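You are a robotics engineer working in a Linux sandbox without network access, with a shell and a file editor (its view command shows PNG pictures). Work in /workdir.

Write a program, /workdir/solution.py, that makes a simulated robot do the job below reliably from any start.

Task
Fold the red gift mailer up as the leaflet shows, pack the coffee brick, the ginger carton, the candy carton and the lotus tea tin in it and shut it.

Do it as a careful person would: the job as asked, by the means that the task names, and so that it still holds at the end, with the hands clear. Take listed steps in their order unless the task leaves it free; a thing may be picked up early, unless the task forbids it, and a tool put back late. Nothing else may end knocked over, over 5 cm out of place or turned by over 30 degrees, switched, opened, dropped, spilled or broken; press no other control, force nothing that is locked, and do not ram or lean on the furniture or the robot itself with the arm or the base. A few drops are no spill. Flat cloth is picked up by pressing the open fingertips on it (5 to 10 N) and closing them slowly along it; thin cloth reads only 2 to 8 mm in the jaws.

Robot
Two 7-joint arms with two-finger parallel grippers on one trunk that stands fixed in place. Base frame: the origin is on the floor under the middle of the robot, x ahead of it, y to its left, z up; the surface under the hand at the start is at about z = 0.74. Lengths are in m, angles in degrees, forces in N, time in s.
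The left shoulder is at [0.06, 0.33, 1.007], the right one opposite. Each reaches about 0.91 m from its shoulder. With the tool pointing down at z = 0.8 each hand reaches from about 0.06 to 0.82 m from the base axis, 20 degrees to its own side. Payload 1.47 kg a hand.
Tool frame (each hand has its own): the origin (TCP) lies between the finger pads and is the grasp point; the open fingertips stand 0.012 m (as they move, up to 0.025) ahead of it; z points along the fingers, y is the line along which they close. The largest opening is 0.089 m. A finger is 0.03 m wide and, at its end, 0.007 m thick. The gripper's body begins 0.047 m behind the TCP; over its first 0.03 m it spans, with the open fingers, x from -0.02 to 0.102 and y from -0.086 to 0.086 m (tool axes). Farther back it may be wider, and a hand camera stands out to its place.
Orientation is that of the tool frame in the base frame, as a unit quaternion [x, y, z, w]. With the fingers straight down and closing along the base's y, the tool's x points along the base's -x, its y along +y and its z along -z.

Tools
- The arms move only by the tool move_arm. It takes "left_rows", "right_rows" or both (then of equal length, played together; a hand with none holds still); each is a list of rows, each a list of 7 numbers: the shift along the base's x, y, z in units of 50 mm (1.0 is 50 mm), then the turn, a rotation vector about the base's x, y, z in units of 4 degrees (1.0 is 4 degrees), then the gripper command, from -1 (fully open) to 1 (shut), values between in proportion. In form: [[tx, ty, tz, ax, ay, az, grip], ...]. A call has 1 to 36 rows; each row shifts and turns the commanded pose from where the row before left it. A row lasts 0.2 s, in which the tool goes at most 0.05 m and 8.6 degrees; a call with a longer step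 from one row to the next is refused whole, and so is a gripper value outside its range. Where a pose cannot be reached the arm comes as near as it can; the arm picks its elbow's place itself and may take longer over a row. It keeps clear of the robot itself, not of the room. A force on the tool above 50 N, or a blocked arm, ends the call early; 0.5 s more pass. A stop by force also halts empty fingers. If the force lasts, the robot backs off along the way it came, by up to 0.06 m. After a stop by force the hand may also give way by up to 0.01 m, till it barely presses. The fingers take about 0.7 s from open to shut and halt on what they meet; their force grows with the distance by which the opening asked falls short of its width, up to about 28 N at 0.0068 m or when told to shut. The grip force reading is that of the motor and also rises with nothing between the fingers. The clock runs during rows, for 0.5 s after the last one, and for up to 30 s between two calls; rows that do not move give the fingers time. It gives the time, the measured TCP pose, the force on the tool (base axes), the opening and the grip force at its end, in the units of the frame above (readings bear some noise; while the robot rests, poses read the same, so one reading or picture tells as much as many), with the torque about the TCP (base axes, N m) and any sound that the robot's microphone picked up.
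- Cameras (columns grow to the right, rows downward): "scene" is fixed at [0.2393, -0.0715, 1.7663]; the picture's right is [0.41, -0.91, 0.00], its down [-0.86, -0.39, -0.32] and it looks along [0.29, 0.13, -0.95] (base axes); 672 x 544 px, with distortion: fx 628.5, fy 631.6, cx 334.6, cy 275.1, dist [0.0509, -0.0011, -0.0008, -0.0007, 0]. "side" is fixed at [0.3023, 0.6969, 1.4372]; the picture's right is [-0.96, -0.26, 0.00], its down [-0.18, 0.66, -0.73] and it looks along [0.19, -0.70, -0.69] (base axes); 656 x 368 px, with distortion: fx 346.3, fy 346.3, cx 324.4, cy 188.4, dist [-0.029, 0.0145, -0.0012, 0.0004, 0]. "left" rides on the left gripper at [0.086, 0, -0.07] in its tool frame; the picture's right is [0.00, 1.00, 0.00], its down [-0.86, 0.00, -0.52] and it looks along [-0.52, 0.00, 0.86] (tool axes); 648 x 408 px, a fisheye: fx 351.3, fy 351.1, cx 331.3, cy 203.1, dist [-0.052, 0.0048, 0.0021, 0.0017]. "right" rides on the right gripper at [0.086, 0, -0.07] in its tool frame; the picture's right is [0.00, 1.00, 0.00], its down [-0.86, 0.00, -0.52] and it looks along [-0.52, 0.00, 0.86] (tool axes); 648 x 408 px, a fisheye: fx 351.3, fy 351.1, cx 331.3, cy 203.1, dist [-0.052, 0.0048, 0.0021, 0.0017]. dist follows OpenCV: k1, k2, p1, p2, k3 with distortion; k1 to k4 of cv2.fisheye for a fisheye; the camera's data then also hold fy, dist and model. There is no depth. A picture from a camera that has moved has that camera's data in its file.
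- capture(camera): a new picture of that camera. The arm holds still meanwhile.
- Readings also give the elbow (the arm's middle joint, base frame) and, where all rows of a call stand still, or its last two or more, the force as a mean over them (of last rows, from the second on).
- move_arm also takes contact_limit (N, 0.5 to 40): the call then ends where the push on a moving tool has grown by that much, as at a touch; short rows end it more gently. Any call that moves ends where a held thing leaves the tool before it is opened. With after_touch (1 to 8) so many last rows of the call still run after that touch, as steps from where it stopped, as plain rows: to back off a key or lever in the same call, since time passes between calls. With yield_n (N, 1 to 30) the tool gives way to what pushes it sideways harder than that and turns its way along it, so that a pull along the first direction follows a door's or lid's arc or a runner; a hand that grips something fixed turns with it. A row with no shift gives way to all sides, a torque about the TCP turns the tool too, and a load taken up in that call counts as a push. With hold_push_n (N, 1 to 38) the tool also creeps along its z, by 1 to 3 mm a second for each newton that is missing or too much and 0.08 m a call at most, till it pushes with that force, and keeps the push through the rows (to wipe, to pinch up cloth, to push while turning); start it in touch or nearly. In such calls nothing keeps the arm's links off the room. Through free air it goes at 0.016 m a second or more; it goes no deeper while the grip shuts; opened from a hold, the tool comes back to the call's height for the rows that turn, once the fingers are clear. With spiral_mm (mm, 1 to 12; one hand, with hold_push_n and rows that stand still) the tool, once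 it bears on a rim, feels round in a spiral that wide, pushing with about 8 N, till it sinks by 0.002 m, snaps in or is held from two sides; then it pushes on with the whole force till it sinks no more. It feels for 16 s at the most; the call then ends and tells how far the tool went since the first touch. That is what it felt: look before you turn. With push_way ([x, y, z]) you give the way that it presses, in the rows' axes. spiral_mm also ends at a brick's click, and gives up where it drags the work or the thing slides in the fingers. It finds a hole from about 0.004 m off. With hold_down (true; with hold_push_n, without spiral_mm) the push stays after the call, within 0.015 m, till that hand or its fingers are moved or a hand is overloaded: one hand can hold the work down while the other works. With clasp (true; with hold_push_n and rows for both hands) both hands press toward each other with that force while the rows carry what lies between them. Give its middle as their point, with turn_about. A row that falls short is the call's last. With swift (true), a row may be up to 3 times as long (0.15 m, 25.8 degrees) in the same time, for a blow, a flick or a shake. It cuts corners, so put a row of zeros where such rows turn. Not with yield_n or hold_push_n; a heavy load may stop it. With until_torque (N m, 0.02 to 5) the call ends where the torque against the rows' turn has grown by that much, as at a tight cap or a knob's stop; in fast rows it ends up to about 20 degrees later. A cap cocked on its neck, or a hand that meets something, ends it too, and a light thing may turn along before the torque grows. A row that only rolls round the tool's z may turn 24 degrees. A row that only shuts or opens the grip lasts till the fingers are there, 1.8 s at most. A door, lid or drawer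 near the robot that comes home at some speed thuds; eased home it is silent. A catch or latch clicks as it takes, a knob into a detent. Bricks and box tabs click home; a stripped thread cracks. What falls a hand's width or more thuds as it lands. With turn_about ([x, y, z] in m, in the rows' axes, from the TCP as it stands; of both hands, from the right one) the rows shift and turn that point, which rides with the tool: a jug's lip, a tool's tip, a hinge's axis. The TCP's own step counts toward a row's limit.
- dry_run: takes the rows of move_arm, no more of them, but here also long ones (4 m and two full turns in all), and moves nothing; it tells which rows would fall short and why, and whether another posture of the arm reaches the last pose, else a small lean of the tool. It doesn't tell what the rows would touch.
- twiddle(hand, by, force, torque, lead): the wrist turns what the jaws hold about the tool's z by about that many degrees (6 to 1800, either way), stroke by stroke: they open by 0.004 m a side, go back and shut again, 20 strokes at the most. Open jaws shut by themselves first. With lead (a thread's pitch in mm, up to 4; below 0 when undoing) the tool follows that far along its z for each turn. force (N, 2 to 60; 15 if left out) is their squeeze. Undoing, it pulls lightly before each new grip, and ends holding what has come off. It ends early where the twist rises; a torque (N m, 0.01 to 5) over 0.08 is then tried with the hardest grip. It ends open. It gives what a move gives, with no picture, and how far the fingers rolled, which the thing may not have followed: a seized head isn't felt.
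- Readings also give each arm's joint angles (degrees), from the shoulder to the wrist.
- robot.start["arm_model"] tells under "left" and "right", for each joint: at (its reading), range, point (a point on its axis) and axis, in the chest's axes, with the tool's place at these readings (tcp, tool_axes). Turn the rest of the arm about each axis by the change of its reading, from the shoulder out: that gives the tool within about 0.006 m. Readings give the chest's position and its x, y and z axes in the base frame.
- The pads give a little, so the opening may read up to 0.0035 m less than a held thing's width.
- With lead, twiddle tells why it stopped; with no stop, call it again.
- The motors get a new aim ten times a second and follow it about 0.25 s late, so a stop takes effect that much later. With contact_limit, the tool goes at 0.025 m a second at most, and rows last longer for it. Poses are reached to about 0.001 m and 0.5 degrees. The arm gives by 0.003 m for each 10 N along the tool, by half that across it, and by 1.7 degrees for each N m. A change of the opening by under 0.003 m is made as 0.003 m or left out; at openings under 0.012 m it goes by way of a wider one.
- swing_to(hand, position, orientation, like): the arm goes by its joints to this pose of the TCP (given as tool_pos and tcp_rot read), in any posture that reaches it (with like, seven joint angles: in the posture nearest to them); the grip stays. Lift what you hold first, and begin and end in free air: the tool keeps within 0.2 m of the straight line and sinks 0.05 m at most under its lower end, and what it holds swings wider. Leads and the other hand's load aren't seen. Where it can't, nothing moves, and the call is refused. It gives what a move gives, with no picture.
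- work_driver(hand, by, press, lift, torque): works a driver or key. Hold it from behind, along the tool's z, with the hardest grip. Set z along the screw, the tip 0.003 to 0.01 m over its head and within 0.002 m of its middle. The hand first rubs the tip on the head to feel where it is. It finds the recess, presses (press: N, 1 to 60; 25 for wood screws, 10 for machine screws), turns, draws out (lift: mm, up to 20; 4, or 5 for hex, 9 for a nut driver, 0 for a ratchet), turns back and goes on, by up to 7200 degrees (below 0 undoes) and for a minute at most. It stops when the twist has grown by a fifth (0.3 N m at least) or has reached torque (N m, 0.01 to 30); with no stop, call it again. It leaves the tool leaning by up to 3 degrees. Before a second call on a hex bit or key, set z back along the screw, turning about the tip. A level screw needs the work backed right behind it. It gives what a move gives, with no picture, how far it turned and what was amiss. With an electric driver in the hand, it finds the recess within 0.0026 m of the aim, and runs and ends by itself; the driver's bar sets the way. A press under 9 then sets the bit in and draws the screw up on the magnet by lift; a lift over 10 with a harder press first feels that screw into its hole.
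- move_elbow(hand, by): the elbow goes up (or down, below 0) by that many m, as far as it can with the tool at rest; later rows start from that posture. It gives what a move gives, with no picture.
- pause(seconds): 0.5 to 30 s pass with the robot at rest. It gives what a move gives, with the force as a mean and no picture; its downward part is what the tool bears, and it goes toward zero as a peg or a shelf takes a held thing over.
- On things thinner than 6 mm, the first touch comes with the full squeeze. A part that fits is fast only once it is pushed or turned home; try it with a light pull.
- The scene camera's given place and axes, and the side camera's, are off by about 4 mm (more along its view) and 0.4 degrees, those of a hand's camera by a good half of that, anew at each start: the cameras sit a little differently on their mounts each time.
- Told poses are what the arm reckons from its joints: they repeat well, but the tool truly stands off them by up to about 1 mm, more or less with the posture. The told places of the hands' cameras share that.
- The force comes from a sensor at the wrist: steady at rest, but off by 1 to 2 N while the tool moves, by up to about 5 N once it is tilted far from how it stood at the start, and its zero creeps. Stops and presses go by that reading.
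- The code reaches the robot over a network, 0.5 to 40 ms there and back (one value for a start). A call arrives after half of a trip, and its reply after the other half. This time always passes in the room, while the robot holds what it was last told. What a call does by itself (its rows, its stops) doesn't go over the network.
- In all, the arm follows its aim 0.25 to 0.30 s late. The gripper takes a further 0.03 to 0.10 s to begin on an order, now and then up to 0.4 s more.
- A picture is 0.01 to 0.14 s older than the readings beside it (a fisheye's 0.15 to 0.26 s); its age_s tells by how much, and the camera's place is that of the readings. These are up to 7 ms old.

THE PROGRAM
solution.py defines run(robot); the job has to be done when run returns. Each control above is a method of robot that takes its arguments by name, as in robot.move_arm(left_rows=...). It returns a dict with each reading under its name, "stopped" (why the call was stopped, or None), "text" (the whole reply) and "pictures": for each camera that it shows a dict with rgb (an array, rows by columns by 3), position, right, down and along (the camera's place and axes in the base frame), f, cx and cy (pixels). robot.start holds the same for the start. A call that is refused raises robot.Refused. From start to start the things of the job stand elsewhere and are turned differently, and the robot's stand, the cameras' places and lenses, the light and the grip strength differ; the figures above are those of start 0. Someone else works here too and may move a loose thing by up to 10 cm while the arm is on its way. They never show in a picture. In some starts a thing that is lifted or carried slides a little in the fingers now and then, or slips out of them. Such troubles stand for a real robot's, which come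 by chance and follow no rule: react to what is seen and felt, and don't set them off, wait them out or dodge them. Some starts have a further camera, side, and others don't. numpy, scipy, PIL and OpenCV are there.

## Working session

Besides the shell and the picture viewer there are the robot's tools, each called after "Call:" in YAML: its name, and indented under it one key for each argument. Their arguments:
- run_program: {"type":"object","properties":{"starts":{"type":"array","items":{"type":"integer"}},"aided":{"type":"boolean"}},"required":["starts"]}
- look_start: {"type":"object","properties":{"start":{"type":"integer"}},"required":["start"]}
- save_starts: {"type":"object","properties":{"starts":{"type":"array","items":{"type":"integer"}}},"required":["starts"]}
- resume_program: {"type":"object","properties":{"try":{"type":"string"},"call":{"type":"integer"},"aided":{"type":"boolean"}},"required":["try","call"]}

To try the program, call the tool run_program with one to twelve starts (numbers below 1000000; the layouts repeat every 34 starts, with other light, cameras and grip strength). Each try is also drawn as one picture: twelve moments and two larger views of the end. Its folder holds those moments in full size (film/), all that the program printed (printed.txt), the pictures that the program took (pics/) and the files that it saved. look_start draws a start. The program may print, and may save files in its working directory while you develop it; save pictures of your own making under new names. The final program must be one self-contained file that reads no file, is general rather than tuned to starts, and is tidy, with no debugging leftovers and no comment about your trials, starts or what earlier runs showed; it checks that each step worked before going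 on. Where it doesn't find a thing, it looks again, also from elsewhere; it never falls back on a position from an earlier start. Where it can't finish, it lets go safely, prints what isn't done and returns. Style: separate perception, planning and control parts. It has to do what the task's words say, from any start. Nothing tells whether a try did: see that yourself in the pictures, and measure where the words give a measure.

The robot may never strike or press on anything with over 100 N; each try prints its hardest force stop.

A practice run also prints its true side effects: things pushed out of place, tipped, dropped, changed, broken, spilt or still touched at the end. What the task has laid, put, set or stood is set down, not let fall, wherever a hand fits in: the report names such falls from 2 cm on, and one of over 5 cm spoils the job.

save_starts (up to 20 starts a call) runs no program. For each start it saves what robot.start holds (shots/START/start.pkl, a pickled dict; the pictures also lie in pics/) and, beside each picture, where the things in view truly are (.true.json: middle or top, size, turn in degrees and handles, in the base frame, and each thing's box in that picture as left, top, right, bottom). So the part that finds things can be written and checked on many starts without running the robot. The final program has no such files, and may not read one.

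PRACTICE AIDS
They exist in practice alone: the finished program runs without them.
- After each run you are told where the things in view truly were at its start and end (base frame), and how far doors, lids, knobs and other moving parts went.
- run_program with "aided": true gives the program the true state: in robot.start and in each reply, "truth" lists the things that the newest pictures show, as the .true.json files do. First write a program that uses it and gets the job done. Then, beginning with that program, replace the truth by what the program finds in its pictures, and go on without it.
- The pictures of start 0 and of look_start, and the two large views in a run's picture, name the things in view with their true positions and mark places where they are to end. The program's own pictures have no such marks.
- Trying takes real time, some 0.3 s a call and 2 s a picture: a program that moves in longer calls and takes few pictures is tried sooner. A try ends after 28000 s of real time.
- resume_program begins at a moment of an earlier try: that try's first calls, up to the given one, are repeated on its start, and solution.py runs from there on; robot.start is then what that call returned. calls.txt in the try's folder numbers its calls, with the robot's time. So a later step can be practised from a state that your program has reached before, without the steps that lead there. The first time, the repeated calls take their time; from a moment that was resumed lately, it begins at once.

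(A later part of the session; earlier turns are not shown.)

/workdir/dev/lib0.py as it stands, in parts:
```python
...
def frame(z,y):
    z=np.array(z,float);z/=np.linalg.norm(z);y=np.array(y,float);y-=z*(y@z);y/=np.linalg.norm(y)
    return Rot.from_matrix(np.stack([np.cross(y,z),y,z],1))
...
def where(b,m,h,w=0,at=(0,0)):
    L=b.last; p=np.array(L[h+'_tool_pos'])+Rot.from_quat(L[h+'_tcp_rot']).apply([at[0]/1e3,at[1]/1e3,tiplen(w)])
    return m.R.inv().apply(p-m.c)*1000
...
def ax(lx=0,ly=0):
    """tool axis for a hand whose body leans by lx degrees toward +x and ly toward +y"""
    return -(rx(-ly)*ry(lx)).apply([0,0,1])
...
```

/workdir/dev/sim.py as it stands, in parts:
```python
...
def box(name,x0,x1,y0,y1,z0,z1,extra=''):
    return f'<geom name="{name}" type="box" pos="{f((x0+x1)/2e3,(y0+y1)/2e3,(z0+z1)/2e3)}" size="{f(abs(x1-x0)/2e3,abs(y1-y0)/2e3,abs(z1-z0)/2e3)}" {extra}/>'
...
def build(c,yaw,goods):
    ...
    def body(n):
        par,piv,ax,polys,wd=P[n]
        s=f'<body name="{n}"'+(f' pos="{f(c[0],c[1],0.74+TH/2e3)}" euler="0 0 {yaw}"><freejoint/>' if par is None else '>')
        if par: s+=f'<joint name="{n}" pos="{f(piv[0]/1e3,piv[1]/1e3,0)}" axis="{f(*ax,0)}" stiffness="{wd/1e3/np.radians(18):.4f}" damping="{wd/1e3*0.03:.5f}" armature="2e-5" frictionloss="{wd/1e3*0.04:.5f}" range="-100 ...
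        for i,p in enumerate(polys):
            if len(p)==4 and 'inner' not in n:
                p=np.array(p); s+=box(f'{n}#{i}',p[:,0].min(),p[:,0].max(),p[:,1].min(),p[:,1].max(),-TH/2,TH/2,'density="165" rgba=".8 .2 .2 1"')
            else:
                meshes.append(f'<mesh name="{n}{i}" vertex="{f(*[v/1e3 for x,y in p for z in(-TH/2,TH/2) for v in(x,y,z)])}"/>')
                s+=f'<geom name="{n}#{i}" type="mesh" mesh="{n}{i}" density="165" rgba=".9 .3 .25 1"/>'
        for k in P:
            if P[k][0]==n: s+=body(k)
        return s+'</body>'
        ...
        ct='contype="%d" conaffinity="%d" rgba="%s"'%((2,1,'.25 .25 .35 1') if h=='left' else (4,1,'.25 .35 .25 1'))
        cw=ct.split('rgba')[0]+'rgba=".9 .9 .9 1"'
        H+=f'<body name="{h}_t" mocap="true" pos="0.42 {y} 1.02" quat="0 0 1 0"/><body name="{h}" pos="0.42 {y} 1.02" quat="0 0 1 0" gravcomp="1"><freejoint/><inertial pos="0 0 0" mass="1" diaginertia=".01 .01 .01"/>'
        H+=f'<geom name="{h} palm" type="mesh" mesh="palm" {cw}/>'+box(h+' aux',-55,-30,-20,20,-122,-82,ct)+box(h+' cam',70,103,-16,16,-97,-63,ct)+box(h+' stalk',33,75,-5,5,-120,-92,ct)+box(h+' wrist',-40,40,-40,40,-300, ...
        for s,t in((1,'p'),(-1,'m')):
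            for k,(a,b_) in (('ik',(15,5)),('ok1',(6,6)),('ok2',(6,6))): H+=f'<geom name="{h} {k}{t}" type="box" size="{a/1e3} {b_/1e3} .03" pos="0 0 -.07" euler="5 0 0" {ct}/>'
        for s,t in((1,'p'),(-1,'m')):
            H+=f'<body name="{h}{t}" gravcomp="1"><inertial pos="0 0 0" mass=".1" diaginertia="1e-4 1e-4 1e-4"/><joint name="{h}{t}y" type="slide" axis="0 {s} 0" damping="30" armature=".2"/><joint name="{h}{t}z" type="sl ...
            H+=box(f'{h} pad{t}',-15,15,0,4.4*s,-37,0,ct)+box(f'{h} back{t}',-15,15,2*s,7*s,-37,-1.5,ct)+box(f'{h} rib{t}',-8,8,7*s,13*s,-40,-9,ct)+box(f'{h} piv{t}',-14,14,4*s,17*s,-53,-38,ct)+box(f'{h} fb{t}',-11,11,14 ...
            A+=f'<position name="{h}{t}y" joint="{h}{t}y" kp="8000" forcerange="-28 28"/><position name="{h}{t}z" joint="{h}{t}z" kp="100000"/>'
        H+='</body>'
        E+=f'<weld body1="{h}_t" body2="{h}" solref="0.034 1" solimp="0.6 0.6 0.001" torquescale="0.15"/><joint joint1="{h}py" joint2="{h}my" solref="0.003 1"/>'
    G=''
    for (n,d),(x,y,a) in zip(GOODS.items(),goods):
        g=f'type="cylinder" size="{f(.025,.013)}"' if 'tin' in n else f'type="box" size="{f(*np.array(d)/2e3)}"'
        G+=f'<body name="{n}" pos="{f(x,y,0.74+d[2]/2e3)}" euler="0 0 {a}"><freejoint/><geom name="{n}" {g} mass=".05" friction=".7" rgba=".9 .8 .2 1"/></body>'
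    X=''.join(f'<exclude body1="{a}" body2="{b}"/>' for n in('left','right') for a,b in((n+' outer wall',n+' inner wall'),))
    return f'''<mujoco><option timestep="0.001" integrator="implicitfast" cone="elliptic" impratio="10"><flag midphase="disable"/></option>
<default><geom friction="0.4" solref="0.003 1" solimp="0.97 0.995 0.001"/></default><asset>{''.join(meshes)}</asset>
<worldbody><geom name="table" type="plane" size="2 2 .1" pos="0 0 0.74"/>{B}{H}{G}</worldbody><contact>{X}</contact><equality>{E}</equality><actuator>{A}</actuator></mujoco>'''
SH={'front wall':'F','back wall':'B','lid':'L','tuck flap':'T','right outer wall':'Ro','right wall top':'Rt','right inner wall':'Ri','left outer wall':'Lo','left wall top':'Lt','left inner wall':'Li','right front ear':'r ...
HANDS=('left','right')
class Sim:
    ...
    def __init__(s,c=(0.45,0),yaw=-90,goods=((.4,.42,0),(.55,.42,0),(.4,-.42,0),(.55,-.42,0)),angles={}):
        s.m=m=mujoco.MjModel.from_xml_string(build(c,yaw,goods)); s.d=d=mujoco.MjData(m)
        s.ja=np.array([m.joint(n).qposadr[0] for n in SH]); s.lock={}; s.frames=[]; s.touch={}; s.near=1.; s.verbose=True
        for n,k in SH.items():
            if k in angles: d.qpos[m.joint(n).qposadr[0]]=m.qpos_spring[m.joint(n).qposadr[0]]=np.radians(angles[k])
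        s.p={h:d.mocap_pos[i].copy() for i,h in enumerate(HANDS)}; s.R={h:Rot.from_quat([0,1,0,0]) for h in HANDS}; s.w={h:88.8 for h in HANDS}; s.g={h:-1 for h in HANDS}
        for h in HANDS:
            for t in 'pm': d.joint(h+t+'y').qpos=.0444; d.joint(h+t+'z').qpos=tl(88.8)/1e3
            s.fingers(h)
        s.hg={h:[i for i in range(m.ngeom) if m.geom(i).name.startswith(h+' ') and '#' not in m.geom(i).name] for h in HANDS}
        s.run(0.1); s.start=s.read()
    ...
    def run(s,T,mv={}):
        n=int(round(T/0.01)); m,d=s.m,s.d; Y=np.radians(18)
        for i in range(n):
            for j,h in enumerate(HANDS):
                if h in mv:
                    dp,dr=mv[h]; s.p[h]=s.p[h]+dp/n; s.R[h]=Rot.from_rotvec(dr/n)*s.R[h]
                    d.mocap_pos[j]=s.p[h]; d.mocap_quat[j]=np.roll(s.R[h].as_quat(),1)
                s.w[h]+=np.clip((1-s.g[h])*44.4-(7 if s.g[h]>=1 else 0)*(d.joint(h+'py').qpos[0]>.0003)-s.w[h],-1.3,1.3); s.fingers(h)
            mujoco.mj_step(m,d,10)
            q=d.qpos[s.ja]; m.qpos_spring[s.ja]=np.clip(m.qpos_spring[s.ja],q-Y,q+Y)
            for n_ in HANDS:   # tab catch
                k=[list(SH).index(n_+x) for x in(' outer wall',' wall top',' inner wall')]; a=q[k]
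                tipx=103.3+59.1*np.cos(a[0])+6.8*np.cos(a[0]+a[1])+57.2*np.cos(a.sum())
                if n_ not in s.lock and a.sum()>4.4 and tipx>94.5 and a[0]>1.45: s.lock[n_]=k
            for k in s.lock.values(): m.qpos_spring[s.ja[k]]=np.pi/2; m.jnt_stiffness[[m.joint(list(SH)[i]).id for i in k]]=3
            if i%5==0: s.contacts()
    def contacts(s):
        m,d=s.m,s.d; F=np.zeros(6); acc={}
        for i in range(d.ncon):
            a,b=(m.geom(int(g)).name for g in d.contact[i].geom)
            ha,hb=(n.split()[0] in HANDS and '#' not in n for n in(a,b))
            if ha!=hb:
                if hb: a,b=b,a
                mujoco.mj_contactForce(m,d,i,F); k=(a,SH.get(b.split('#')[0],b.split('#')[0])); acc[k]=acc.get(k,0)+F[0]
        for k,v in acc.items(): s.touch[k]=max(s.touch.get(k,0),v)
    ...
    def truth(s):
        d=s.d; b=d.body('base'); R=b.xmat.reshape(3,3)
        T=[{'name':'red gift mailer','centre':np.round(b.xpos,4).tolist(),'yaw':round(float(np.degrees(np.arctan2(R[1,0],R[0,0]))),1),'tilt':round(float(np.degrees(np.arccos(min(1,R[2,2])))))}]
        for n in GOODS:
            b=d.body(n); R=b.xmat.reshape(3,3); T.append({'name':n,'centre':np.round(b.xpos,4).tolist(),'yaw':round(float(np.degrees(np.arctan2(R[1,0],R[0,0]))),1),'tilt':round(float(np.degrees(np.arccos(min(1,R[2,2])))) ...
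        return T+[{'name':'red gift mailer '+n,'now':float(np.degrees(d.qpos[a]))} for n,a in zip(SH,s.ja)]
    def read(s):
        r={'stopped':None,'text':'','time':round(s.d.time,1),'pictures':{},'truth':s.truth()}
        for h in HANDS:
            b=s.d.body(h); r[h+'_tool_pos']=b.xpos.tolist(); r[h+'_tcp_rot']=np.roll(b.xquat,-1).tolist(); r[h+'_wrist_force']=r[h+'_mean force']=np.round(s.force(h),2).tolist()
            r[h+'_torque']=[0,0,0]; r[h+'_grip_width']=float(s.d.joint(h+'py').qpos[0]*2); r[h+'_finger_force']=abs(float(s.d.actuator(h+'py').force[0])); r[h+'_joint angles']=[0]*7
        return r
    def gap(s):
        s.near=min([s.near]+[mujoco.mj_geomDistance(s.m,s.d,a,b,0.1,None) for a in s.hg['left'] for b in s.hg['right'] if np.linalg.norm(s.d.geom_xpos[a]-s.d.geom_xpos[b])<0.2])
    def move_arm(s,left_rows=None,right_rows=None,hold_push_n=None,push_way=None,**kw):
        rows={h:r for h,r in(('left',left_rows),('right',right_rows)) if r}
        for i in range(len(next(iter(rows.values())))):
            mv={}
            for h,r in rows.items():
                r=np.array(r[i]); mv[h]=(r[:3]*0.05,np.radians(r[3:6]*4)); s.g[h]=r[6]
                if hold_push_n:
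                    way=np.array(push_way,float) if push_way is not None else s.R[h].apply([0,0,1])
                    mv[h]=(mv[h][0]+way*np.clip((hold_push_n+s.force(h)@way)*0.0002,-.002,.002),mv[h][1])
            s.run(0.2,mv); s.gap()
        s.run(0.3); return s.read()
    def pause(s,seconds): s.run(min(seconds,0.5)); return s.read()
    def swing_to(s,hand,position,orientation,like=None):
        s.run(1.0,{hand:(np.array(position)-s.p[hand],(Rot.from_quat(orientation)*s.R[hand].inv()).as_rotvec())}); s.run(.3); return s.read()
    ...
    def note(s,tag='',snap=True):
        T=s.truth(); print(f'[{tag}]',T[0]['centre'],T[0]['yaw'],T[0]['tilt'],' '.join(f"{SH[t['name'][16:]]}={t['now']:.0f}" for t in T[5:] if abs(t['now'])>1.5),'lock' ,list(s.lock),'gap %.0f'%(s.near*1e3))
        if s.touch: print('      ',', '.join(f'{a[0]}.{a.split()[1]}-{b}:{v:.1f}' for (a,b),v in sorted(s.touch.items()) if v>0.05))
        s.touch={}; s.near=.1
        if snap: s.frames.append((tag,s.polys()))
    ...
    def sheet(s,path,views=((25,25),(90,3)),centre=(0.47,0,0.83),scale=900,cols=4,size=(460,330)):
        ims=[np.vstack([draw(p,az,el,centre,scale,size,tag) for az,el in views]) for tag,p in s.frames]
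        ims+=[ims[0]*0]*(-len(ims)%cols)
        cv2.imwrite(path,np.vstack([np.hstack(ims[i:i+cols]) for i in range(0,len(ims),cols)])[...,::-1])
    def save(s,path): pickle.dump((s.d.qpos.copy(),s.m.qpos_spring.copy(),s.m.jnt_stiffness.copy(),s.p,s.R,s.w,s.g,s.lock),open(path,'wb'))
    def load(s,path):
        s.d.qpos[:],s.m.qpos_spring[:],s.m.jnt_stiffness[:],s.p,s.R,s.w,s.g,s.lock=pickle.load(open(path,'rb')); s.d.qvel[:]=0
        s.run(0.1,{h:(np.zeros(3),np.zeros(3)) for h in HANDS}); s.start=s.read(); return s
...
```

```bash
cd /workdir && python - <<'EOF'
s=open('dev/sim.py').read()
s=s.replace('''stiffness="{wd/1e3/np.radians(18):.4f}"''','''stiffness="{1.05*wd/1e3/np.radians(12.5):.4f}"''')
s=s.replace('''damping="{wd/1e3*0.03:.5f}" armature="2e-5" frictionloss="{wd/1e3*0.04:.5f}" range="-100 {100 if "top" in n else 175}"''','''damping="{wd/1e3*0.02:.5f}" armature="2e-5" frictionloss="{wd/1e3*0.01:.5f}" range="-100 {130 if "top" in n else 175}"''')
s=s.replace('''H+=box(f'{h} pad{t}',-15,15,0,4.4*s,-37,0,ct)''','''H+=box(f'{h} pad{t}',-15,15,0,4.4*s,-37,0,ct+' condim="4" friction="0.4 0.003 0"')''')
s=s.replace('''        s.p={h:d.mocap_pos''','''        s.ji=[m.joint(n).id for n in SH]; s.My=np.array([1.05e-3*P[n][4] for n in SH]); p=np.degrees(m.qpos_spring[s.ja])
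        s.hi=p/0.57+12.5; s.lo=p-12.5; s.e=s.hi-p; s.arm={h:Arm(h) for h in HANDS}
        s.p={h:d.mocap_pos''',1)
s=s.replace('''            q=d.qpos[s.ja]; m.qpos_spring[s.ja]=np.clip(m.qpos_spring[s.ja],q-Y,q+Y)''','''            q=d.qpos[s.ja]; s.crease(0.01)''')
s=s.replace('''    def contacts(s):''','''    def crease(s,dt):
        m=s.m; q=np.degrees(s.d.qpos[s.ja]); p=np.degrees(m.qpos_spring[s.ja]); up=q>s.hi; dn=q<s.lo
        p=p+0.57*np.where(up,q-s.hi,0)+0.57*np.where(dn,q-s.lo,0); s.e=np.maximum(s.e,abs(q-p))
        t=np.minimum(q-12.5,p+np.maximum(0,q-p-0.8*s.e)); rl=(t>p)&(q>p); p=p+np.where(rl,(t-p)*(1-np.exp(-dt/4)),0)
        s.hi=np.where(up,q,np.where(dn,np.minimum(s.hi,p+12.5+0.77*abs(p)),s.hi)); s.lo=np.where(dn,q,np.where(up|rl,p-12.5,s.lo))
        m.qpos_spring[s.ja]=np.radians(p); m.jnt_stiffness[s.ji]=s.My/np.radians(s.e)
    def contacts(s):''')
s=s.replace("def pause(s,seconds): s.run(min(seconds,0.5)); return s.read()","def pause(s,seconds):\n        s.run(0.2); s.crease(seconds); s.run(0.2); return s.read()")
s=s.replace("            s.run(0.2,mv); s.gap()","            s.run(0.2,mv); s.gap()\n            for h in rows: s.arm[h].track(s.p[h],s.R[h].as_matrix())")
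s=s.replace("r[h+'_joint angles']=[0]*7","r[h+'_joint angles']=np.round(s.arm[h].q).tolist()")
s=s.replace("        s.touch={}; s.near=.1","        print('      ',' | '.join(s.arm[h].report() for h in HANDS))\n        s.touch={}; s.near=.1")
s=s.replace("s.w,s.g,s.lock),open","s.w,s.g,s.lock,s.hi,s.lo,s.e,s.arm),open").replace("s.w,s.g,s.lock=pickle","s.w,s.g,s.lock,s.hi,s.lo,s.e,s.arm=pickle")
i=s.index("    def gap(s):"); j=s.index("    def move_arm")
s=s[:i]+'''    def gap(s):
        pts={}
        for h in HANDS:
            g=[i for i in s.hg[h] if s.m.geom_type[i]==6]+[]; pts[h]=(s.d.geom_xpos[g],s.d.geom_xmat[g].reshape(-1,3,3),s.m.geom_size[g])
            b=s.d.body(h); R=b.xmat.reshape(3,3); pts[h]=tuple(np.concatenate([a,[v]]) for a,v in zip(pts[h],(b.xpos+R@[.003,0,-.1],R,[.03,.052,.052])))
        U=np.array([(x,y,z) for x in(-1,0,1) for y in(-1,0,1) for z in(-1,-.5,0,.5,1)])
        for a,b in(HANDS,HANDS[::-1]):
            c,R,z=pts[a]; V=(np.einsum('gij,gkj->gki',R,U[None]*z[:,None])+c[:,None]).reshape(-1,3); c,R,z=pts[b]
            D=np.abs(np.einsum('gji,gkj->gki',R,V[None]-c[:,None]))-z[:,None]; s.near=min(s.near,float(np.linalg.norm(np.maximum(D,0),axis=2).min()))
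'''+s[j:]
s=s.replace("TH=2.7\n","TH=2.7\nfrom arm import Arm\n",1)
open('dev/sim.py','w').write(s)
EOF
cat > dev/arm.py <<'EOF'
import numpy as np,pickle
from scipy.spatial.transform import Rotation as Rot
S=pickle.load(open('/workdir/shots/0/start.pkl','rb'))['arm_model']
def rod(a,t):
    K=np.array([[0,-a[2],a[1]],[a[2],0,-a[0]],[-a[1],a[0],0]]); return np.eye(3)+np.sin(t)*K+(1-np.cos(t))*K@K
class Arm:
    def __init__(s,h):
        A=S[h]; s.h=h; s.at=np.array(A['at']); s.q=s.at.copy(); s.rg=np.array(A['range']); s.pt=np.array(A['point'])+[0,0,1.007]; s.ax=np.array(A['axis']); s.ax/=np.linalg.norm(s.ax,axis=1)[:,None]
        s.tcp=np.array(A['tcp'])+[0,0,1.007]; s.R0=Rot.from_matrix(np.array(A['tool_axes']).T).as_matrix(); s.reset()
    def reset(s): s.mn=s.q.copy(); s.mx=s.q.copy(); s.err=0; s.low=9
    def fk(s,q):
        R=np.eye(3); t=np.zeros(3); P=[];A=[]
        for i in range(7):
            p=R@s.pt[i]+t; a=R@s.ax[i]; P.append(p); A.append(a); Q=rod(a,np.radians(q[i]-s.at[i])); R=Q@R; t=Q@(t-p)+p
        return R@s.tcp+t,R@s.R0,np.array(P),np.array(A)
    def track(s,p,R,n=5):
        for k in range(n):
            t,Q,P,A=s.fk(s.q); e=np.r_[p-t,0.2*Rot.from_matrix(R@Q.T).as_rotvec()]; J=np.r_[np.cross(A,t-P).T,0.2*A.T]
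            u=(s.q-s.rg.mean(1))/(np.ptp(s.rg,axis=1)/2); g=-u**5*0.6; g[2]-=np.radians(s.q[2])*0.05; g[4]-=np.radians(s.q[4])*0.02
            Ji=J.T@np.linalg.inv(J@J.T+1e-5*np.eye(6)); dq=Ji@e+np.clip((np.eye(7)-Ji@J)@g,-.02,.02)*(k<3)
            s.q=np.clip(s.q+np.degrees(np.clip(dq,-.3,.3)),*s.rg.T)
        t,Q,P,A=s.fk(s.q); s.err=max(s.err,np.linalg.norm(np.r_[p-t,0.2*Rot.from_matrix(R@Q.T).as_rotvec()])); s.mn=np.minimum(s.mn,s.q); s.mx=np.maximum(s.mx,s.q); s.low=min(s.low,P[3:,2].min()-0.74); s.P=P
    def report(s):
        r=s.h[0].upper()+' '+' '.join(f'{a:.0f}..{b:.0f}' if b-a>1 else f'{a:.0f}' for a,b in zip(s.mn,s.mx))+(f' SHORT {s.err*1e3:.0f}' if s.err>.002 else '')+(f' low {s.low*1e3:.0f}' if s.low<.12 else ''); s.reset(); return r
EOF
mkdir -p src && cat > src/a_geometry.py <<'EOF'
"""Fold the red gift mailer, pack the four goods in it and shut it.

Lengths are in mm and angles in degrees; poses are 4 x 4 matrices in the base frame.
"""
import cv2
import numpy as np
from scipy import ndimage
from scipy.spatial.transform import Rotation

# ======================================================================================
# Geometry
# ======================================================================================

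X, Y, Z = np.eye(3)
TABLE = 740.0
LEFT, RIGHT = -1, 1
SIDES = (LEFT, RIGHT)
NAME = {LEFT: "left", RIGHT: "right"}


class Trouble(Exception):
    """A step did not work."""


def sin(angle):
    return np.sin(np.radians(angle))


def cos(angle):
    return np.cos(np.radians(angle))


def wrap(angle, period=360.0):
    return (angle + period / 2) % period - period / 2


def unit(vector):
    vector = np.asarray(vector, float)
    return vector / np.linalg.norm(vector)


def shift(x=0.0, y=0.0, z=0.0):
    pose = np.eye(4)
    pose[:3, 3] = x, y, z
    return pose


def turn(axis, angle, through=(0, 0, 0)):
    pose = np.eye(4)
    pose[:3, :3] = cv2.Rodrigues(unit(axis) * np.radians(angle))[0]
    pose[:3, 3] = through - pose[:3, :3] @ through
    return pose


def inverse(pose):
    return np.linalg.inv(pose)


def apply(pose, points):
    return np.asarray(points, float) @ pose[:3, :3].T + pose[:3, 3]


def on_table(x, y, yaw):
    return shift(x, y, TABLE) @ turn(Z, yaw)


def yaw_of(pose):
    return np.degrees(np.arctan2(pose[1, 0], pose[0, 0]))


def rotation_between(start, end):
    return np.degrees(Rotation.from_matrix(end[:3, :3] @ start[:3, :3].T).as_rotvec())


def steps(start, end, size):
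    """Evenly spaced values after start up to end, at most size apart."""
    return np.linspace(start, end, int(np.ceil(abs(end - start) / size)) + 1)[1:]


# The mailer's frame lies on the table under the middle of its floor, with y toward the lid.
CARD = 2.7
MID = CARD / 2
WALL_Y, WALL_HEIGHT = 60.5, 59.1
EAR_X, EAR_LENGTH = 100.0, 56.5
SIDE_X, STRIP, INNER_HEIGHT = 103.3, 6.8, 57.3
LID_Y, TUCK_Y, WING_X = 119.6, 237.2, 91.8
CHAIN_END = SIDE_X + WALL_HEIGHT + STRIP + INNER_HEIGHT


def _panels():
    """Each panel's parent, a point on its crease, the crease's axis and its flat outline."""
    def band(x0, x1, y0, y1):
        return [(x0, y0), (x1, y0), (x1, y1), (x0, y1)]

    ear = [(100, 64), (154, 64), (156.5, 66), (156.5, 101), (131, 114.5), (100, 117)]
    wing = [(91.8, 122), (103, 124), (118, 137), (132, 156), (142, 172), (142, 212), (91.8, 230)]
    tuck = [(87, TUCK_Y), (87, 269), (82, 283), (67, 289.5)]
    top = SIDE_X + WALL_HEIGHT
    inner = [(top + STRIP, -57.5), (CHAIN_END, -54.5), (CHAIN_END, 54.5), (top + STRIP, 57.5)]
    panels = {
        "floor": (None, None, None, band(-SIDE_X, SIDE_X, -WALL_Y, WALL_Y)),
        "front": ("floor", (0, -WALL_Y), -X, band(-EAR_X, EAR_X, -119, -WALL_Y)),
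        "back": ("floor", (0, WALL_Y), X, band(-EAR_X, EAR_X, WALL_Y, LID_Y)),
        "lid": ("back", (0, LID_Y), X, band(-WING_X, WING_X, LID_Y, TUCK_Y)),
        "tuck": ("lid", (0, TUCK_Y), X, tuck + [(-x, y) for x, y in tuck[::-1]]),
    }
    for side in SIDES:
        for name, parent, x, outline in (
                ("outer", "floor", SIDE_X, band(SIDE_X, top, -61.5, 61.5)),
                ("strip", ("outer", side), top, band(top, top + STRIP, -57.5, 57.5)),
                ("inner", ("strip", side), top + STRIP, inner),
                ("front ear", "front", EAR_X, [(x, -y) for x, y in ear]),
                ("back ear", "back", EAR_X, ear),
                ("wing", "lid", WING_X, wing)):
            panels[name, side] = (parent, (side * x, 0), -side * Y, [(side * u, v) for u, v in outline])
    return panels


PANELS = _panels()


def folded(panel, angles):
    """Where a panel of the flat blank goes when the creases stand at these angles."""
    parent, point, axis, _ = PANELS[panel]
    if parent is None:
        return np.eye(4)
    return folded(parent, angles) @ turn(axis, angles.get(panel, 0.0), np.array([*point, MID]))


FULL_GAP = 88.8


def finger_reach(gap):
    """How far the fingertips stand ahead of the TCP at this opening."""
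    return np.sqrt(55.0 ** 2 - (gap / 2 - 9) ** 2) - 29.65


def tool(point, along, camera, gap=0.0, offset=(0.0, 0.0)):
    """The tool pose whose fingers run along a direction, with the hand's camera toward another.

    The given point is where the fingertips' middle goes, or the spot at an offset from it.
    """
    z = unit(along)
    x = unit(np.asarray(camera, float) - z * np.dot(camera, z))
    pose = shift(*point)
    pose[:3, :3] = np.stack([x, np.cross(z, x), z], axis=1)
    return pose @ shift(-offset[0], -offset[1], -finger_reach(gap))


def leaning(toward_x=0.0, toward_y=0.0):
    """The fingers' direction for a hand whose body leans by these angles."""
    return -(turn(X, -toward_y) @ turn(Y, toward_x))[:3, 2]


def backed(pose, distance):
    return pose @ shift(z=-distance)


def raised(pose, height):
    return shift(z=height) @ pose
EOF
cat > src/c_control.py <<'EOF'


# ======================================================================================
# Control
# ======================================================================================

class Arms:
    """Moves the hands through tool poses and keeps track of what they were told."""

    def __init__(self, robot):
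        self.robot = robot
        self.reading = robot.start
        self.aim = {side: self.pose(side) for side in SIDES}
        self.asked = {side: self.gap(side) if self.gap(side) > 11 else 0.0 for side in SIDES}

    def pose(self, side):
        pose = shift(*np.multiply(self.reading[NAME[side] + "_tool_pos"], 1000))
        pose[:3, :3] = Rotation.from_quat(self.reading[NAME[side] + "_tcp_rot"]).as_matrix()
        return pose

    def gap(self, side):
        return 1000 * self.reading[NAME[side] + "_grip_width"]

    def force(self, side):
        steady = self.reading.get(NAME[side] + "_mean force")
        return np.array(self.reading[NAME[side] + "_wrist_force"] if steady is None else steady)

    def _row(self, side, move=(0, 0, 0), spin=(0, 0, 0)):
        grip = np.clip(1 - 2 * self.asked[side] / FULL_GAP, -1, 1)
        return [*(float(v) / 50 for v in move), *(float(v) / 4 for v in spin), float(grip)]

    def _play(self, rows, **options):
        self.reading = self.robot.move_arm(**{NAME[side] + "_rows": rows[side] for side in rows}, **options)
        return self.reading["stopped"]

    def _rows(self, paths, pace, spin_pace, settle):
        """Rows for all hands, and for each row the number of the waypoint that it leads to."""
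        rows, leads = {side: [] for side in paths}, []
        for index in range(max(map(len, paths.values()))):
            legs, count = {}, 1
            for side, path in paths.items():
                goal = path[min(index, len(path) - 1)]
                goal, self.asked[side] = goal if isinstance(goal, tuple) else (goal, self.asked[side])
                legs[side] = goal[:3, 3] - self.aim[side][:3, 3], rotation_between(self.aim[side], goal)
                count = max(count, np.linalg.norm(legs[side][0]) / pace, np.linalg.norm(legs[side][1]) / spin_pace)
                self.aim[side] = goal
            count = int(np.ceil(count - 1e-6))
            leads += [index] * count
            for side, (move, spin) in legs.items():
                rows[side] += [self._row(side, move / count, spin / count)] * count
        for side in rows:
            rows[side] += [self._row(side)] * settle
        return rows, leads + leads[-1:] * settle

    def move(self, paths, pace=45.0, spin_pace=8.4, settle=0):
        """Play the hands' paths together; a waypoint is a pose or a (pose, opening) pair."""
        for _ in range(3):
            rows, leads = self._rows(paths, pace, spin_pace, settle)
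            for first in range(0, len(leads), 36):
                stopped = self._play({side: rows[side][first:first + 36] for side in rows})
                if stopped:
                    break
            else:
                return self._check_arrival(paths)
            self.aim.update({side: self.pose(side) for side in paths})
            if "left the tool" not in stopped:
                raise Trouble("a move was stopped: " + stopped)
            paths = {side: self._rest_of(side, path) for side, path in paths.items()}
        raise Trouble("a move was stopped again and again")

    def _rest_of(self, side, path):
        places = [(goal[0] if isinstance(goal, tuple) else goal)[:3, 3] for goal in path]
        return path[int(np.argmin(np.linalg.norm(places - self.aim[side][:3, 3], axis=1))):]

    def _check_arrival(self, sides):
        for side in sides:
            pose = self.pose(side)
            miss = np.linalg.norm(pose[:3, 3] - self.aim[side][:3, 3])
            twist = np.linalg.norm(rotation_between(pose, self.aim[side]))
            if miss > 4 + 0.8 * np.linalg.norm(self.force(side)) or twist > 4:
                self.aim[side] = pose
                raise Trouble(f"the {NAME[side]} hand fell short of a pose by {miss:.0f} mm and {twist:.0f} degrees")

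    def go(self, side, *path, **options):
        self.move({side: list(path)}, **options)

    def grip(self, gaps):
        """Open or shut the fingers where the hands stand."""
        self.asked.update(gaps)
        self._play({side: [self._row(side)] * 2 for side in gaps})

    def roll(self, side, angle):
        count = int(np.ceil(abs(angle) / 23))
        self._play({side: [self._row(side, spin=self.aim[side][:3, 2] * angle / count)] * count})
        self.aim[side] = self.aim[side] @ turn(Z, angle)

    def press(self, side, newtons, rows=8):
        """Bear down with the fingertips, and keep doing so while the other hand works."""
        self._play({side: [self._row(side)] * rows}, hold_push_n=newtons, push_way=[0.0, 0.0, -1.0], hold_down=True)
        self.aim[side] = self.pose(side)

    def wait(self, seconds):
        self.reading = self.robot.pause(seconds=seconds)
EOF
cat > src/d_fold.py <<'EOF'


# ======================================================================================
# Planning: folding the tray
# ======================================================================================

SET_TIME = 6.0


def ear_pinch(side):
    return tool((side * (EAR_X + 13), -89, MID), -side * X, -Y, CARD)


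def wall_pinch(side):
    """A grip on the flat front wall from its free edge, leaning away from the other hand."""
    return tool((side * 42, -91, MID), (-side * sin(15), cos(15), 0), side * X, CARD)


def wing_pinch(side):
    return tool((side * 112, 200, MID), (-side * cos(12), -sin(12), 0), Y, CARD)


def on_front(box, side, angle):
    return box @ folded("front", {"front": angle}) @ wall_pinch(side)


def pinch_ear(arms, box, side):
    def ramp(x, z):
        return box @ tool((side * x, -86, z), leaning(side * 35), -Y, 40, (0, -side * 20)), 40

    grip = box @ folded(("front ear", side), {("front ear", side): 55}) @ ear_pinch(side)
    arms.go(side, ramp(168, 40), ramp(165, 12))
    arms.go(side, ramp(163, 5), ramp(118, 5), (grip, 14), pace=7)
    arms.grip({side: 0})


def raise_front(arms, box, side):
    def on_ear(angle):
        return box @ folded(("front ear", side), {("front ear", side): 55, "front": angle}) @ ear_pinch(side)

    other = -side
    arms.go(other, raised(arms.aim[other], 60), (backed(on_front(box, other, 80), 110), 30))
    arms.go(side, *map(on_ear, steps(0, 64, 5)))
    note("wall up")
    arms.go(other, backed(on_front(box, other, 64), 50), on_front(box, other, 64), pace=20)
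    arms.grip({other: 0})
    note("handover")
    arms.grip({side: 30})
    arms.go(side, backed(on_ear(64), 70))

    def flatten(x, y, z=18):
        return box @ tool((side * x, y, z), leaning(side * 10), -Y, 0, (15, 0)), 0

    arms.move({other: [on_front(box, other, a) for a in (72, 80, 88)], side: [flatten(160, 0, 90), flatten(145, -15, 50), flatten(145, -15)]})
    arms.go(side, flatten(147, -60), flatten(138, -95), pace=14)
    note("ear flat")
    arms.go(side, flatten(147, -50), flatten(200, -30, 110))
    arms.go(other, *(on_front(box, other, a) for a in steps(88, 140, 6)))
    arms.wait(SET_TIME)
    note("front over")
    arms.go(other, *(on_front(box, other, a) for a in steps(140, 84, 8)))


def raise_back(arms, box, side):
    def on_wing(height, angle, lead):
        return raised(box, height) @ folded("lid", {"back": angle, "lid": lead}) @ wing_pinch(side)

    other, height = -side, 110
    grip = on_wing(height, 0, 0)
    ready = box @ tool((side * 210, 190, 170), leaning(side * 40), Y)
    arms.go(side, ready @ turn(Z, side * -170) , ready @ turn(Z, side * -85), ready)
    arms.move({other: [on_front(raised(box, h), other, a) for h, a in ((5, 74), (15, 66), (height, 66))], side: [ready, (backed(grip, 60), 64)]})
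    arms.go(side, grip, pace=15)
    note("at wing")
    arms.grip({side: 0})
    angles = steps(0, 105, 5)
    heights = np.interp(angles, (0, 15, 50), (height, height - 15, 0))
    arms.move({other: [on_front(raised(box, h), other, np.interp(a, (0, 40, 80, 105), (66, 98, 98, 84))) for a, h in zip(angles, heights)],
               side: [on_wing(h + 1, a, min(a / 2, 8)) for a, h in zip(angles, heights)]})
    note("back up")
    arms.grip({other: 24})
    clear = backed(on_front(box, other, 84), 50)
    aside = box @ shift(other * 190, 20, 60) @ inverse(box) @ clear
    arms.go(other, clear, aside)
    arms.go(side, *(on_wing(1, a, 8) for a in steps(105, 143, 5)))
    arms.wait(SET_TIME)
    note("back over")
    arms.go(side, *(on_wing(1, a, np.interp(a, (84, 143), (0, 8))) for a in steps(143, 84, 8)))
    arms.go(other, clear, on_front(box, other, 84), pace=30)
    note("repinch")
    arms.grip({other: 0})
    arms.grip({side: 30})
    arms.go(side, backed(arms.aim[side], 60))
    note("back free")
EOF
cat > dev/sgo.py <<'EOF'
import sys,time,glob; sys.path.insert(0,'dev')
import sim
G={}
exec(''.join(open(f).read() for f in sorted(glob.glob('src/[acde]*.py'))),G); globals().update({k:v for k,v in G.items() if k[0]!='_'})
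def start(state=None,**kw):
    global S,arms
    S=sim.Sim(**kw)
    if state: S.load(f'/tmp/{state}.pkl')
    G['note']=S.note; arms=Arms(S); return arms
def tb():
    t=S.truth()[0]; return on_table(t['centre'][0]*1e3,t['centre'][1]*1e3,t['yaw'])
def save(n): S.save(f'/tmp/{n}.pkl')
view=dict(views=((0,10),(90,5)),centre=(0.47,0,0.85),size=(400,280),scale=750,cols=5)
try: exec(sys.argv[1])
except Trouble as e: print('TROUBLE',e); S.note('trouble')
S.sheet('view/a.png',**view)
EOF
python dev/sgo.py "
start(c=(0.43,0),angles=dict(rf=14)); box=tb(); arms.roll(LEFT,-170)
arms.go(LEFT,(box@tool((-45,-86,40),leaning(-20),Y),0)); arms.go(LEFT,box@tool((-45,-86,5),leaning(-20),Y),pace=10); arms.press(LEFT,16)
pinch_ear(arms,box,RIGHT); S.note('ear'); raise_front(arms,box,RIGHT); save('front'); raise_back(arms,box,RIGHT); save('back')"
```

```text
TROUBLE the left hand fell short of a pose by 0 mm and 12 degrees
[trouble] [0.43, 0.0, 0.7413] -90.0 0 rf=14 lock [] gap 259
       L 10..37 -23..0 -20..10 122..152 -8..46 20..79 -156..10 | R 80 -31 -48 125 -24 78 -139
```

View /workdir/view/a.png

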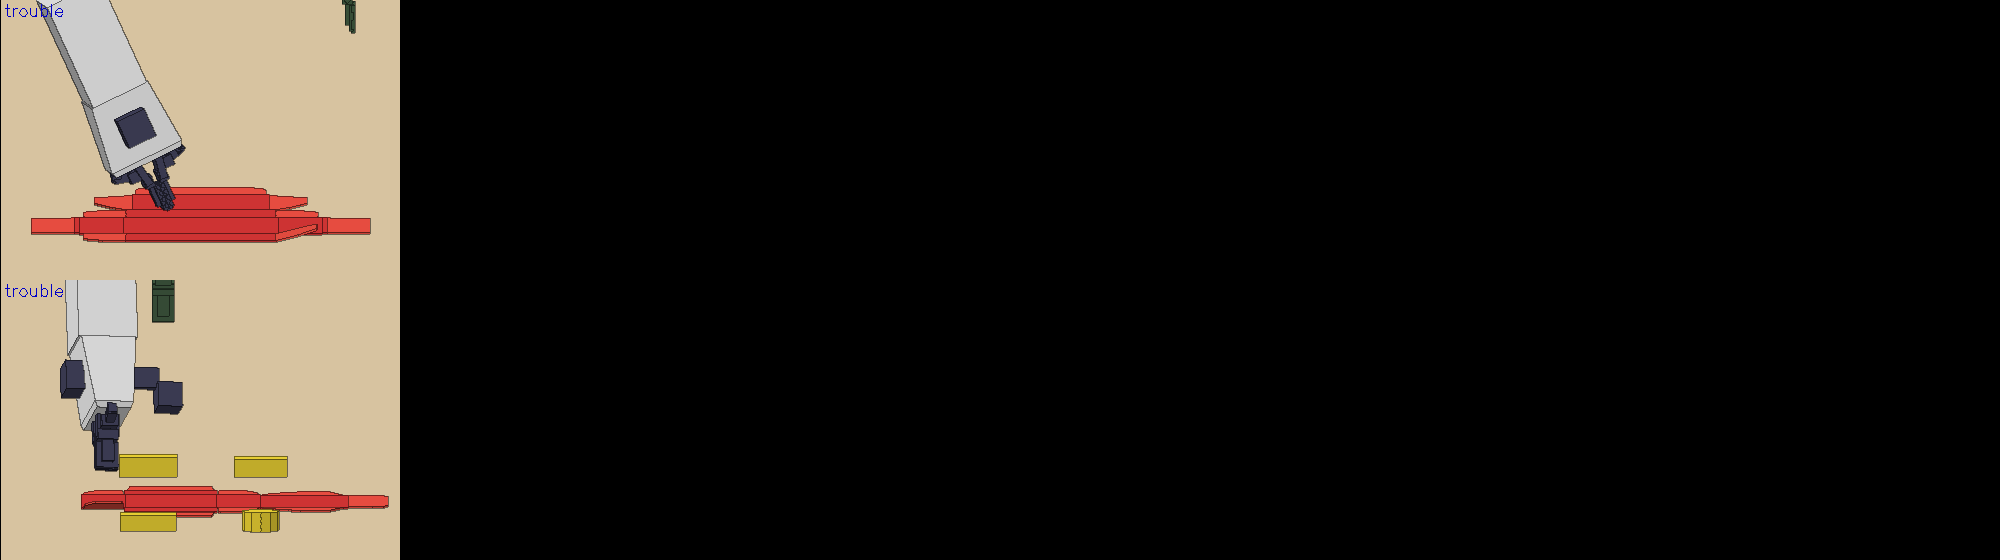

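```bash
cd /workdir && sed -i 's/torquescale="0.15"/torquescale="2.5"/' dev/sim.py && cat > /tmp/s1.py <<'EOF'
start(c=(0.43,0),angles=dict(rf=14)); box=tb(); arms.roll(LEFT,-170)
arms.go(LEFT,(box@tool((-45,-86,40),leaning(-20),Y),0)); arms.go(LEFT,box@tool((-45,-86,5),leaning(-20),Y),pace=10); arms.press(LEFT,16)
pinch_ear(arms,box,RIGHT); S.note('ear'); raise_front(arms,box,RIGHT); save('front'); raise_back(arms,box,RIGHT); save('back')
EOF
python dev/sgo.py "$(cat /tmp/s1.py)"
```

```text
[ear] [0.43, -0.0001, 0.7413] -90.0 0 rf=55 lock [] gap 106
       l.padm-F:15.9, r.padm-rf:30.7, r.padp-rf:28.8
       L 10..38 -23..9 -20..10 122..152 -8..61 15..79 -156..10 | R 79..103 -69..-31 -108..-48 125..161 -81..-24 28..78 -139..-114
TROUBLE the left hand fell short of a pose by 6 mm and 0 degrees
[trouble] [0.4363, -0.0034, 0.7435] -91.3 0 F=-2 rf=55 lock [] gap 100
       l.padm-F:13.2, r.padm-rf:51.9, r.padp-rf:54.6
       L 22..39 -23..9 3..20 149..158 26..61 15..30 -14..110 | R 102 -67 -108 157 -81 28 -116
```

```bash
cd /workdir && cat > /tmp/s2.py <<'EOF'
start(c=(0.43,0),angles=dict(rf=14)); box=tb(); arms.roll(LEFT,-170)
arms.go(LEFT,(box@tool((-45,-86,40),leaning(-20),Y),0)); arms.go(LEFT,box@tool((-45,-86,5),leaning(-20),Y),pace=10); arms.press(LEFT,16)
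pinch_ear(arms,box,RIGHT); S.note('ear')
for i in range(6):
    S.run(0.2); print(S.d.body('right').xpos-S.p['right'],S.d.body('left').xpos-S.p['left'],S.force('right'),S.d.solver_niter[0],S.d.qvel[:6].round(3))
arms.go(LEFT,raised(arms.aim[LEFT],60))
for i in range(6):
    S.run(0.2); print(S.d.body('right').xpos-S.p['right'],S.d.body('left').xpos-S.p['left'],S.force('right'),S.d.solver_niter[0],S.d.qvel[:6].round(3))
S.note('up')
EOF
python dev/sgo.py "np.set_printoptions(precision=4,suppress=True,linewidth=200)
$(cat /tmp/s2.py)"
```

```text
[ear] [0.43, -0.0001, 0.7413] -90.0 0 rf=55 lock [] gap 106
       l.padm-F:15.9, r.padm-rf:30.7, r.padp-rf:28.8
       L 10..38 -23..9 -20..10 122..152 -8..61 15..79 -156..10 | R 79..103 -69..-31 -108..-48 125..161 -81..-24 28..78 -139..-114
[ 0.0001 -0.0001 -0.0001] [-0.     -0.0001  0.0062] [ 0.2056 -0.5894 -0.41  ] 2 [-0.  0. -0.  0.  0. -0.]
[ 0.0001 -0.0002 -0.0002] [-0.     -0.0001  0.0062] [ 0.0567 -1.8239 -2.1253] 7 [ 0.    -0.002 -0.003 -0.061  0.002  0.002]
[ 0.0001 -0.0002 -0.0001] [-0.     -0.0001  0.0062] [ 0.1951 -0.7185 -0.5471] 3 [-0.     0.    -0.     0.001  0.    -0.   ]
[ 0.0001 -0.0002 -0.0001] [-0.     -0.0001  0.0062] [ 0.2007 -0.7747 -0.3362] 2 [-0.  0. -0. -0.  0. -0.]
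[ 0.0001 -0.0002 -0.0001] [-0.     -0.0001  0.0062] [ 0.1942 -0.8112 -0.3665] 2 [-0.  0. -0.  0.  0. -0.]
[ 0.0001 -0.0003 -0.0001] [-0.     -0.0002  0.0062] [ 0.2298 -1.3905 -0.8774] 4 [-0.     0.     0.     0.006 -0.001 -0.   ]
TROUBLE the left hand fell short of a pose by 6 mm and 0 degrees
[trouble] [0.4342, -0.0019, 0.7429] -91.2 0 F=-2 rf=55 lock [] gap 100
       l.padm-F:15.8, r.padm-rf:85.0, r.padp-rf:86.3
       L 38..39 -3..9 3..7 149..152 41..61 15..23 -14..5 | R 102 -67 -108 157 -81 28 -116
```

```bash
cd /workdir && python - <<'EOF'
import mujoco; print(mujoco.__version__)
s=open('dev/sim.py').read()
s=s.replace('<flag midphase="disable"/>','<flag midphase="disable" multiccd="enable"/>')
s=s.replace("""        for i in range(len(next(iter(rows.values())))):
            mv={}""","""        for h in rows:
            if h in s.held: s.held.discard(h); s.p[h]=s.d.body(h).xpos.copy()
            if hold_push_n: s.held.add(h)
        for i in range(len(next(iter(rows.values())))):
            mv={}""")
s=s.replace("s.lock={}; s.frames","s.held=set(); s.lock={}; s.frames")
s=s.replace('''solref="0.003 1" solimp="0.97 0.995 0.001"''','''solref="0.004 1" solimp="0.95 0.99 0.001"''')
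open('dev/sim.py','w').write(s)
EOF
python dev/sgo.py "np.set_printoptions(precision=4,suppress=True,linewidth=200)
$(cat /tmp/s2.py)" | tail -9;  python dev/sgo.py "$(cat /tmp/s1.py)"
```

```text
3.10.0
[-0.      0.      0.0002] [-0.  0. -0.] [-0.0684 -0.1356 -0.0005] 2 [-0.     0.    -0.009 -0.147 -0.014 -0.004]
[-0.      0.      0.0001] [-0.  0. -0.] [-0.0516 -0.1112 -0.0304] 3 [-0.     0.    -0.001 -0.026 -0.001 -0.004]
[0.     0.     0.0001] [-0.  0. -0.] [-2.9135 -7.2552 -2.2142] 13 [ 0.043  0.112  0.018 -0.297 -0.653 -0.435]
[0.     0.     0.0001] [-0.  0. -0.] [3.1197 8.1328 2.031 ] 11 [-0.021 -0.094 -0.074  1.064 -0.709  0.236]
[ 0.  0. -0.] [-0.  0. -0.] [1.3499 0.9077 0.2409] 11 [-0.013  0.059  0.011  0.202 -0.407  0.135]
[ 0.  0. -0.] [-0.  0. -0.] [-2.0036 -5.2354 -1.5596] 9 [ 0.031  0.075  0.014 -0.148 -0.389 -0.33 ]
[up] [0.4332, -0.0017, 0.7422] -90.5 0 rf=54 lock [] gap 100
       l.padm-F:15.8, r.padm-rf:64.5, r.padp-rf:62.0
       L 38..39 -5..9 2..7 149..152 40..61 15..24 -14..6 | R 102 -67 -108 157 -81 28 -116
[ear] [0.43, -0.0002, 0.7413] -90.0 0 rf=55 lock [] gap 106
       l.padm-F:15.9, r.padm-rf:30.3, r.padp-rf:29.4
       L 10..38 -23..9 -20..10 122..152 -8..61 15..79 -156..10 | R 79..103 -69..-31 -108..-48 125..161 -81..-24 28..78 -139..-114
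[wall up] [0.5036, -0.0629, 0.7428] -118.7 1 F=11 rf=75 lock [] gap 100
       l.padm-F:5.1, r.padm-rf:81.6, r.padp-rf:78.5
       L 22..39 -24..9 2..20 149..157 26..61 15..31 -14..110 | R 102..125 -90..-67 -108..-103 110..157 -81..-25 28..81 -124..-116 low 94
[handover] [0.5068, -0.0671, 0.7437] -120.0 2 F=6 B=2 rf=75 lock [] gap 100
       r.padm-rf:32.0, r.padp-rf:32.6
       L -70..22 -24..-8 20..120 156..168 1..31 -18..31 110..139 | R 125 -90 -108 110 -25 81 -120
[ear flat] [0.5142, -0.0539, 0.7413] -122.6 0 rf=46 lock [] gap 100
       r.padm-rf:19.8, r.padp-rf:19.2, r.ribp-rf:0.2
       L -132..-70 -12..-2 120..175 148..164 -10..34 -18..19 100..140 SHORT 45 | R 110..127 -90..-59 -108..-84 98..152 -74..-24 52..92 -121..-103 low 94
[front over] [0.5143, -0.0537, 0.7413] -122.7 0 rf=46 lock [] gap 100
       L -125..-117 -56..-5 131..167 92..148 34..59 19..106 88..100 | R 98..113 -61..-59 -95..-77 142..152 -73..-56 52..66 -122..-103
[at wing] [0.5143, -0.0537, 0.7413] -122.7 0 rf=46 lock [] gap 100
       L -121..-15 -59..-45 68..131 92..155 59..102 30..106 66..88 | R 98..134 -97..-61 -106..-77 70..142 -56..6 61..79 -137..24 low 111
[back up] [0.5143, -0.0537, 0.7413] -122.7 0 rf=46 lock [] gap 100
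       L -37..20 -46..15 23..74 140..155 10..69 12..39 86..118 | R 92..134 -94..-80 -107..-102 78..149 -7..7 24..70 -121..-18 low 111
[back over] [0.5143, -0.0537, 0.7413] -122.7 0 rf=46 lock [] gap 100
       L 9..26 -29..4 -2..23 151..159 19..28 12..45 83..108 | R 72..92 -100..-84 -131..-105 149..158 -46..-7 20..24 -150..-121 low 94
[repinch] [0.5143, -0.0537, 0.7413] -122.7 0 rf=46 lock [] gap 100
       L 9..25 -29..4 -2..21 151..159 19..29 12..45 83..107 | R 72..105 -100..-78 -131..-102 131..158 -46..4 22..36 -150..-97 low 115
[back free] [0.5143, -0.0537, 0.7413] -122.7 0 rf=46 lock [] gap 100
       L 25..28 4 16..19 151 28 12 105 | R 98..105 -78..-76 -103 129..131 4..5 36..46 -98
```

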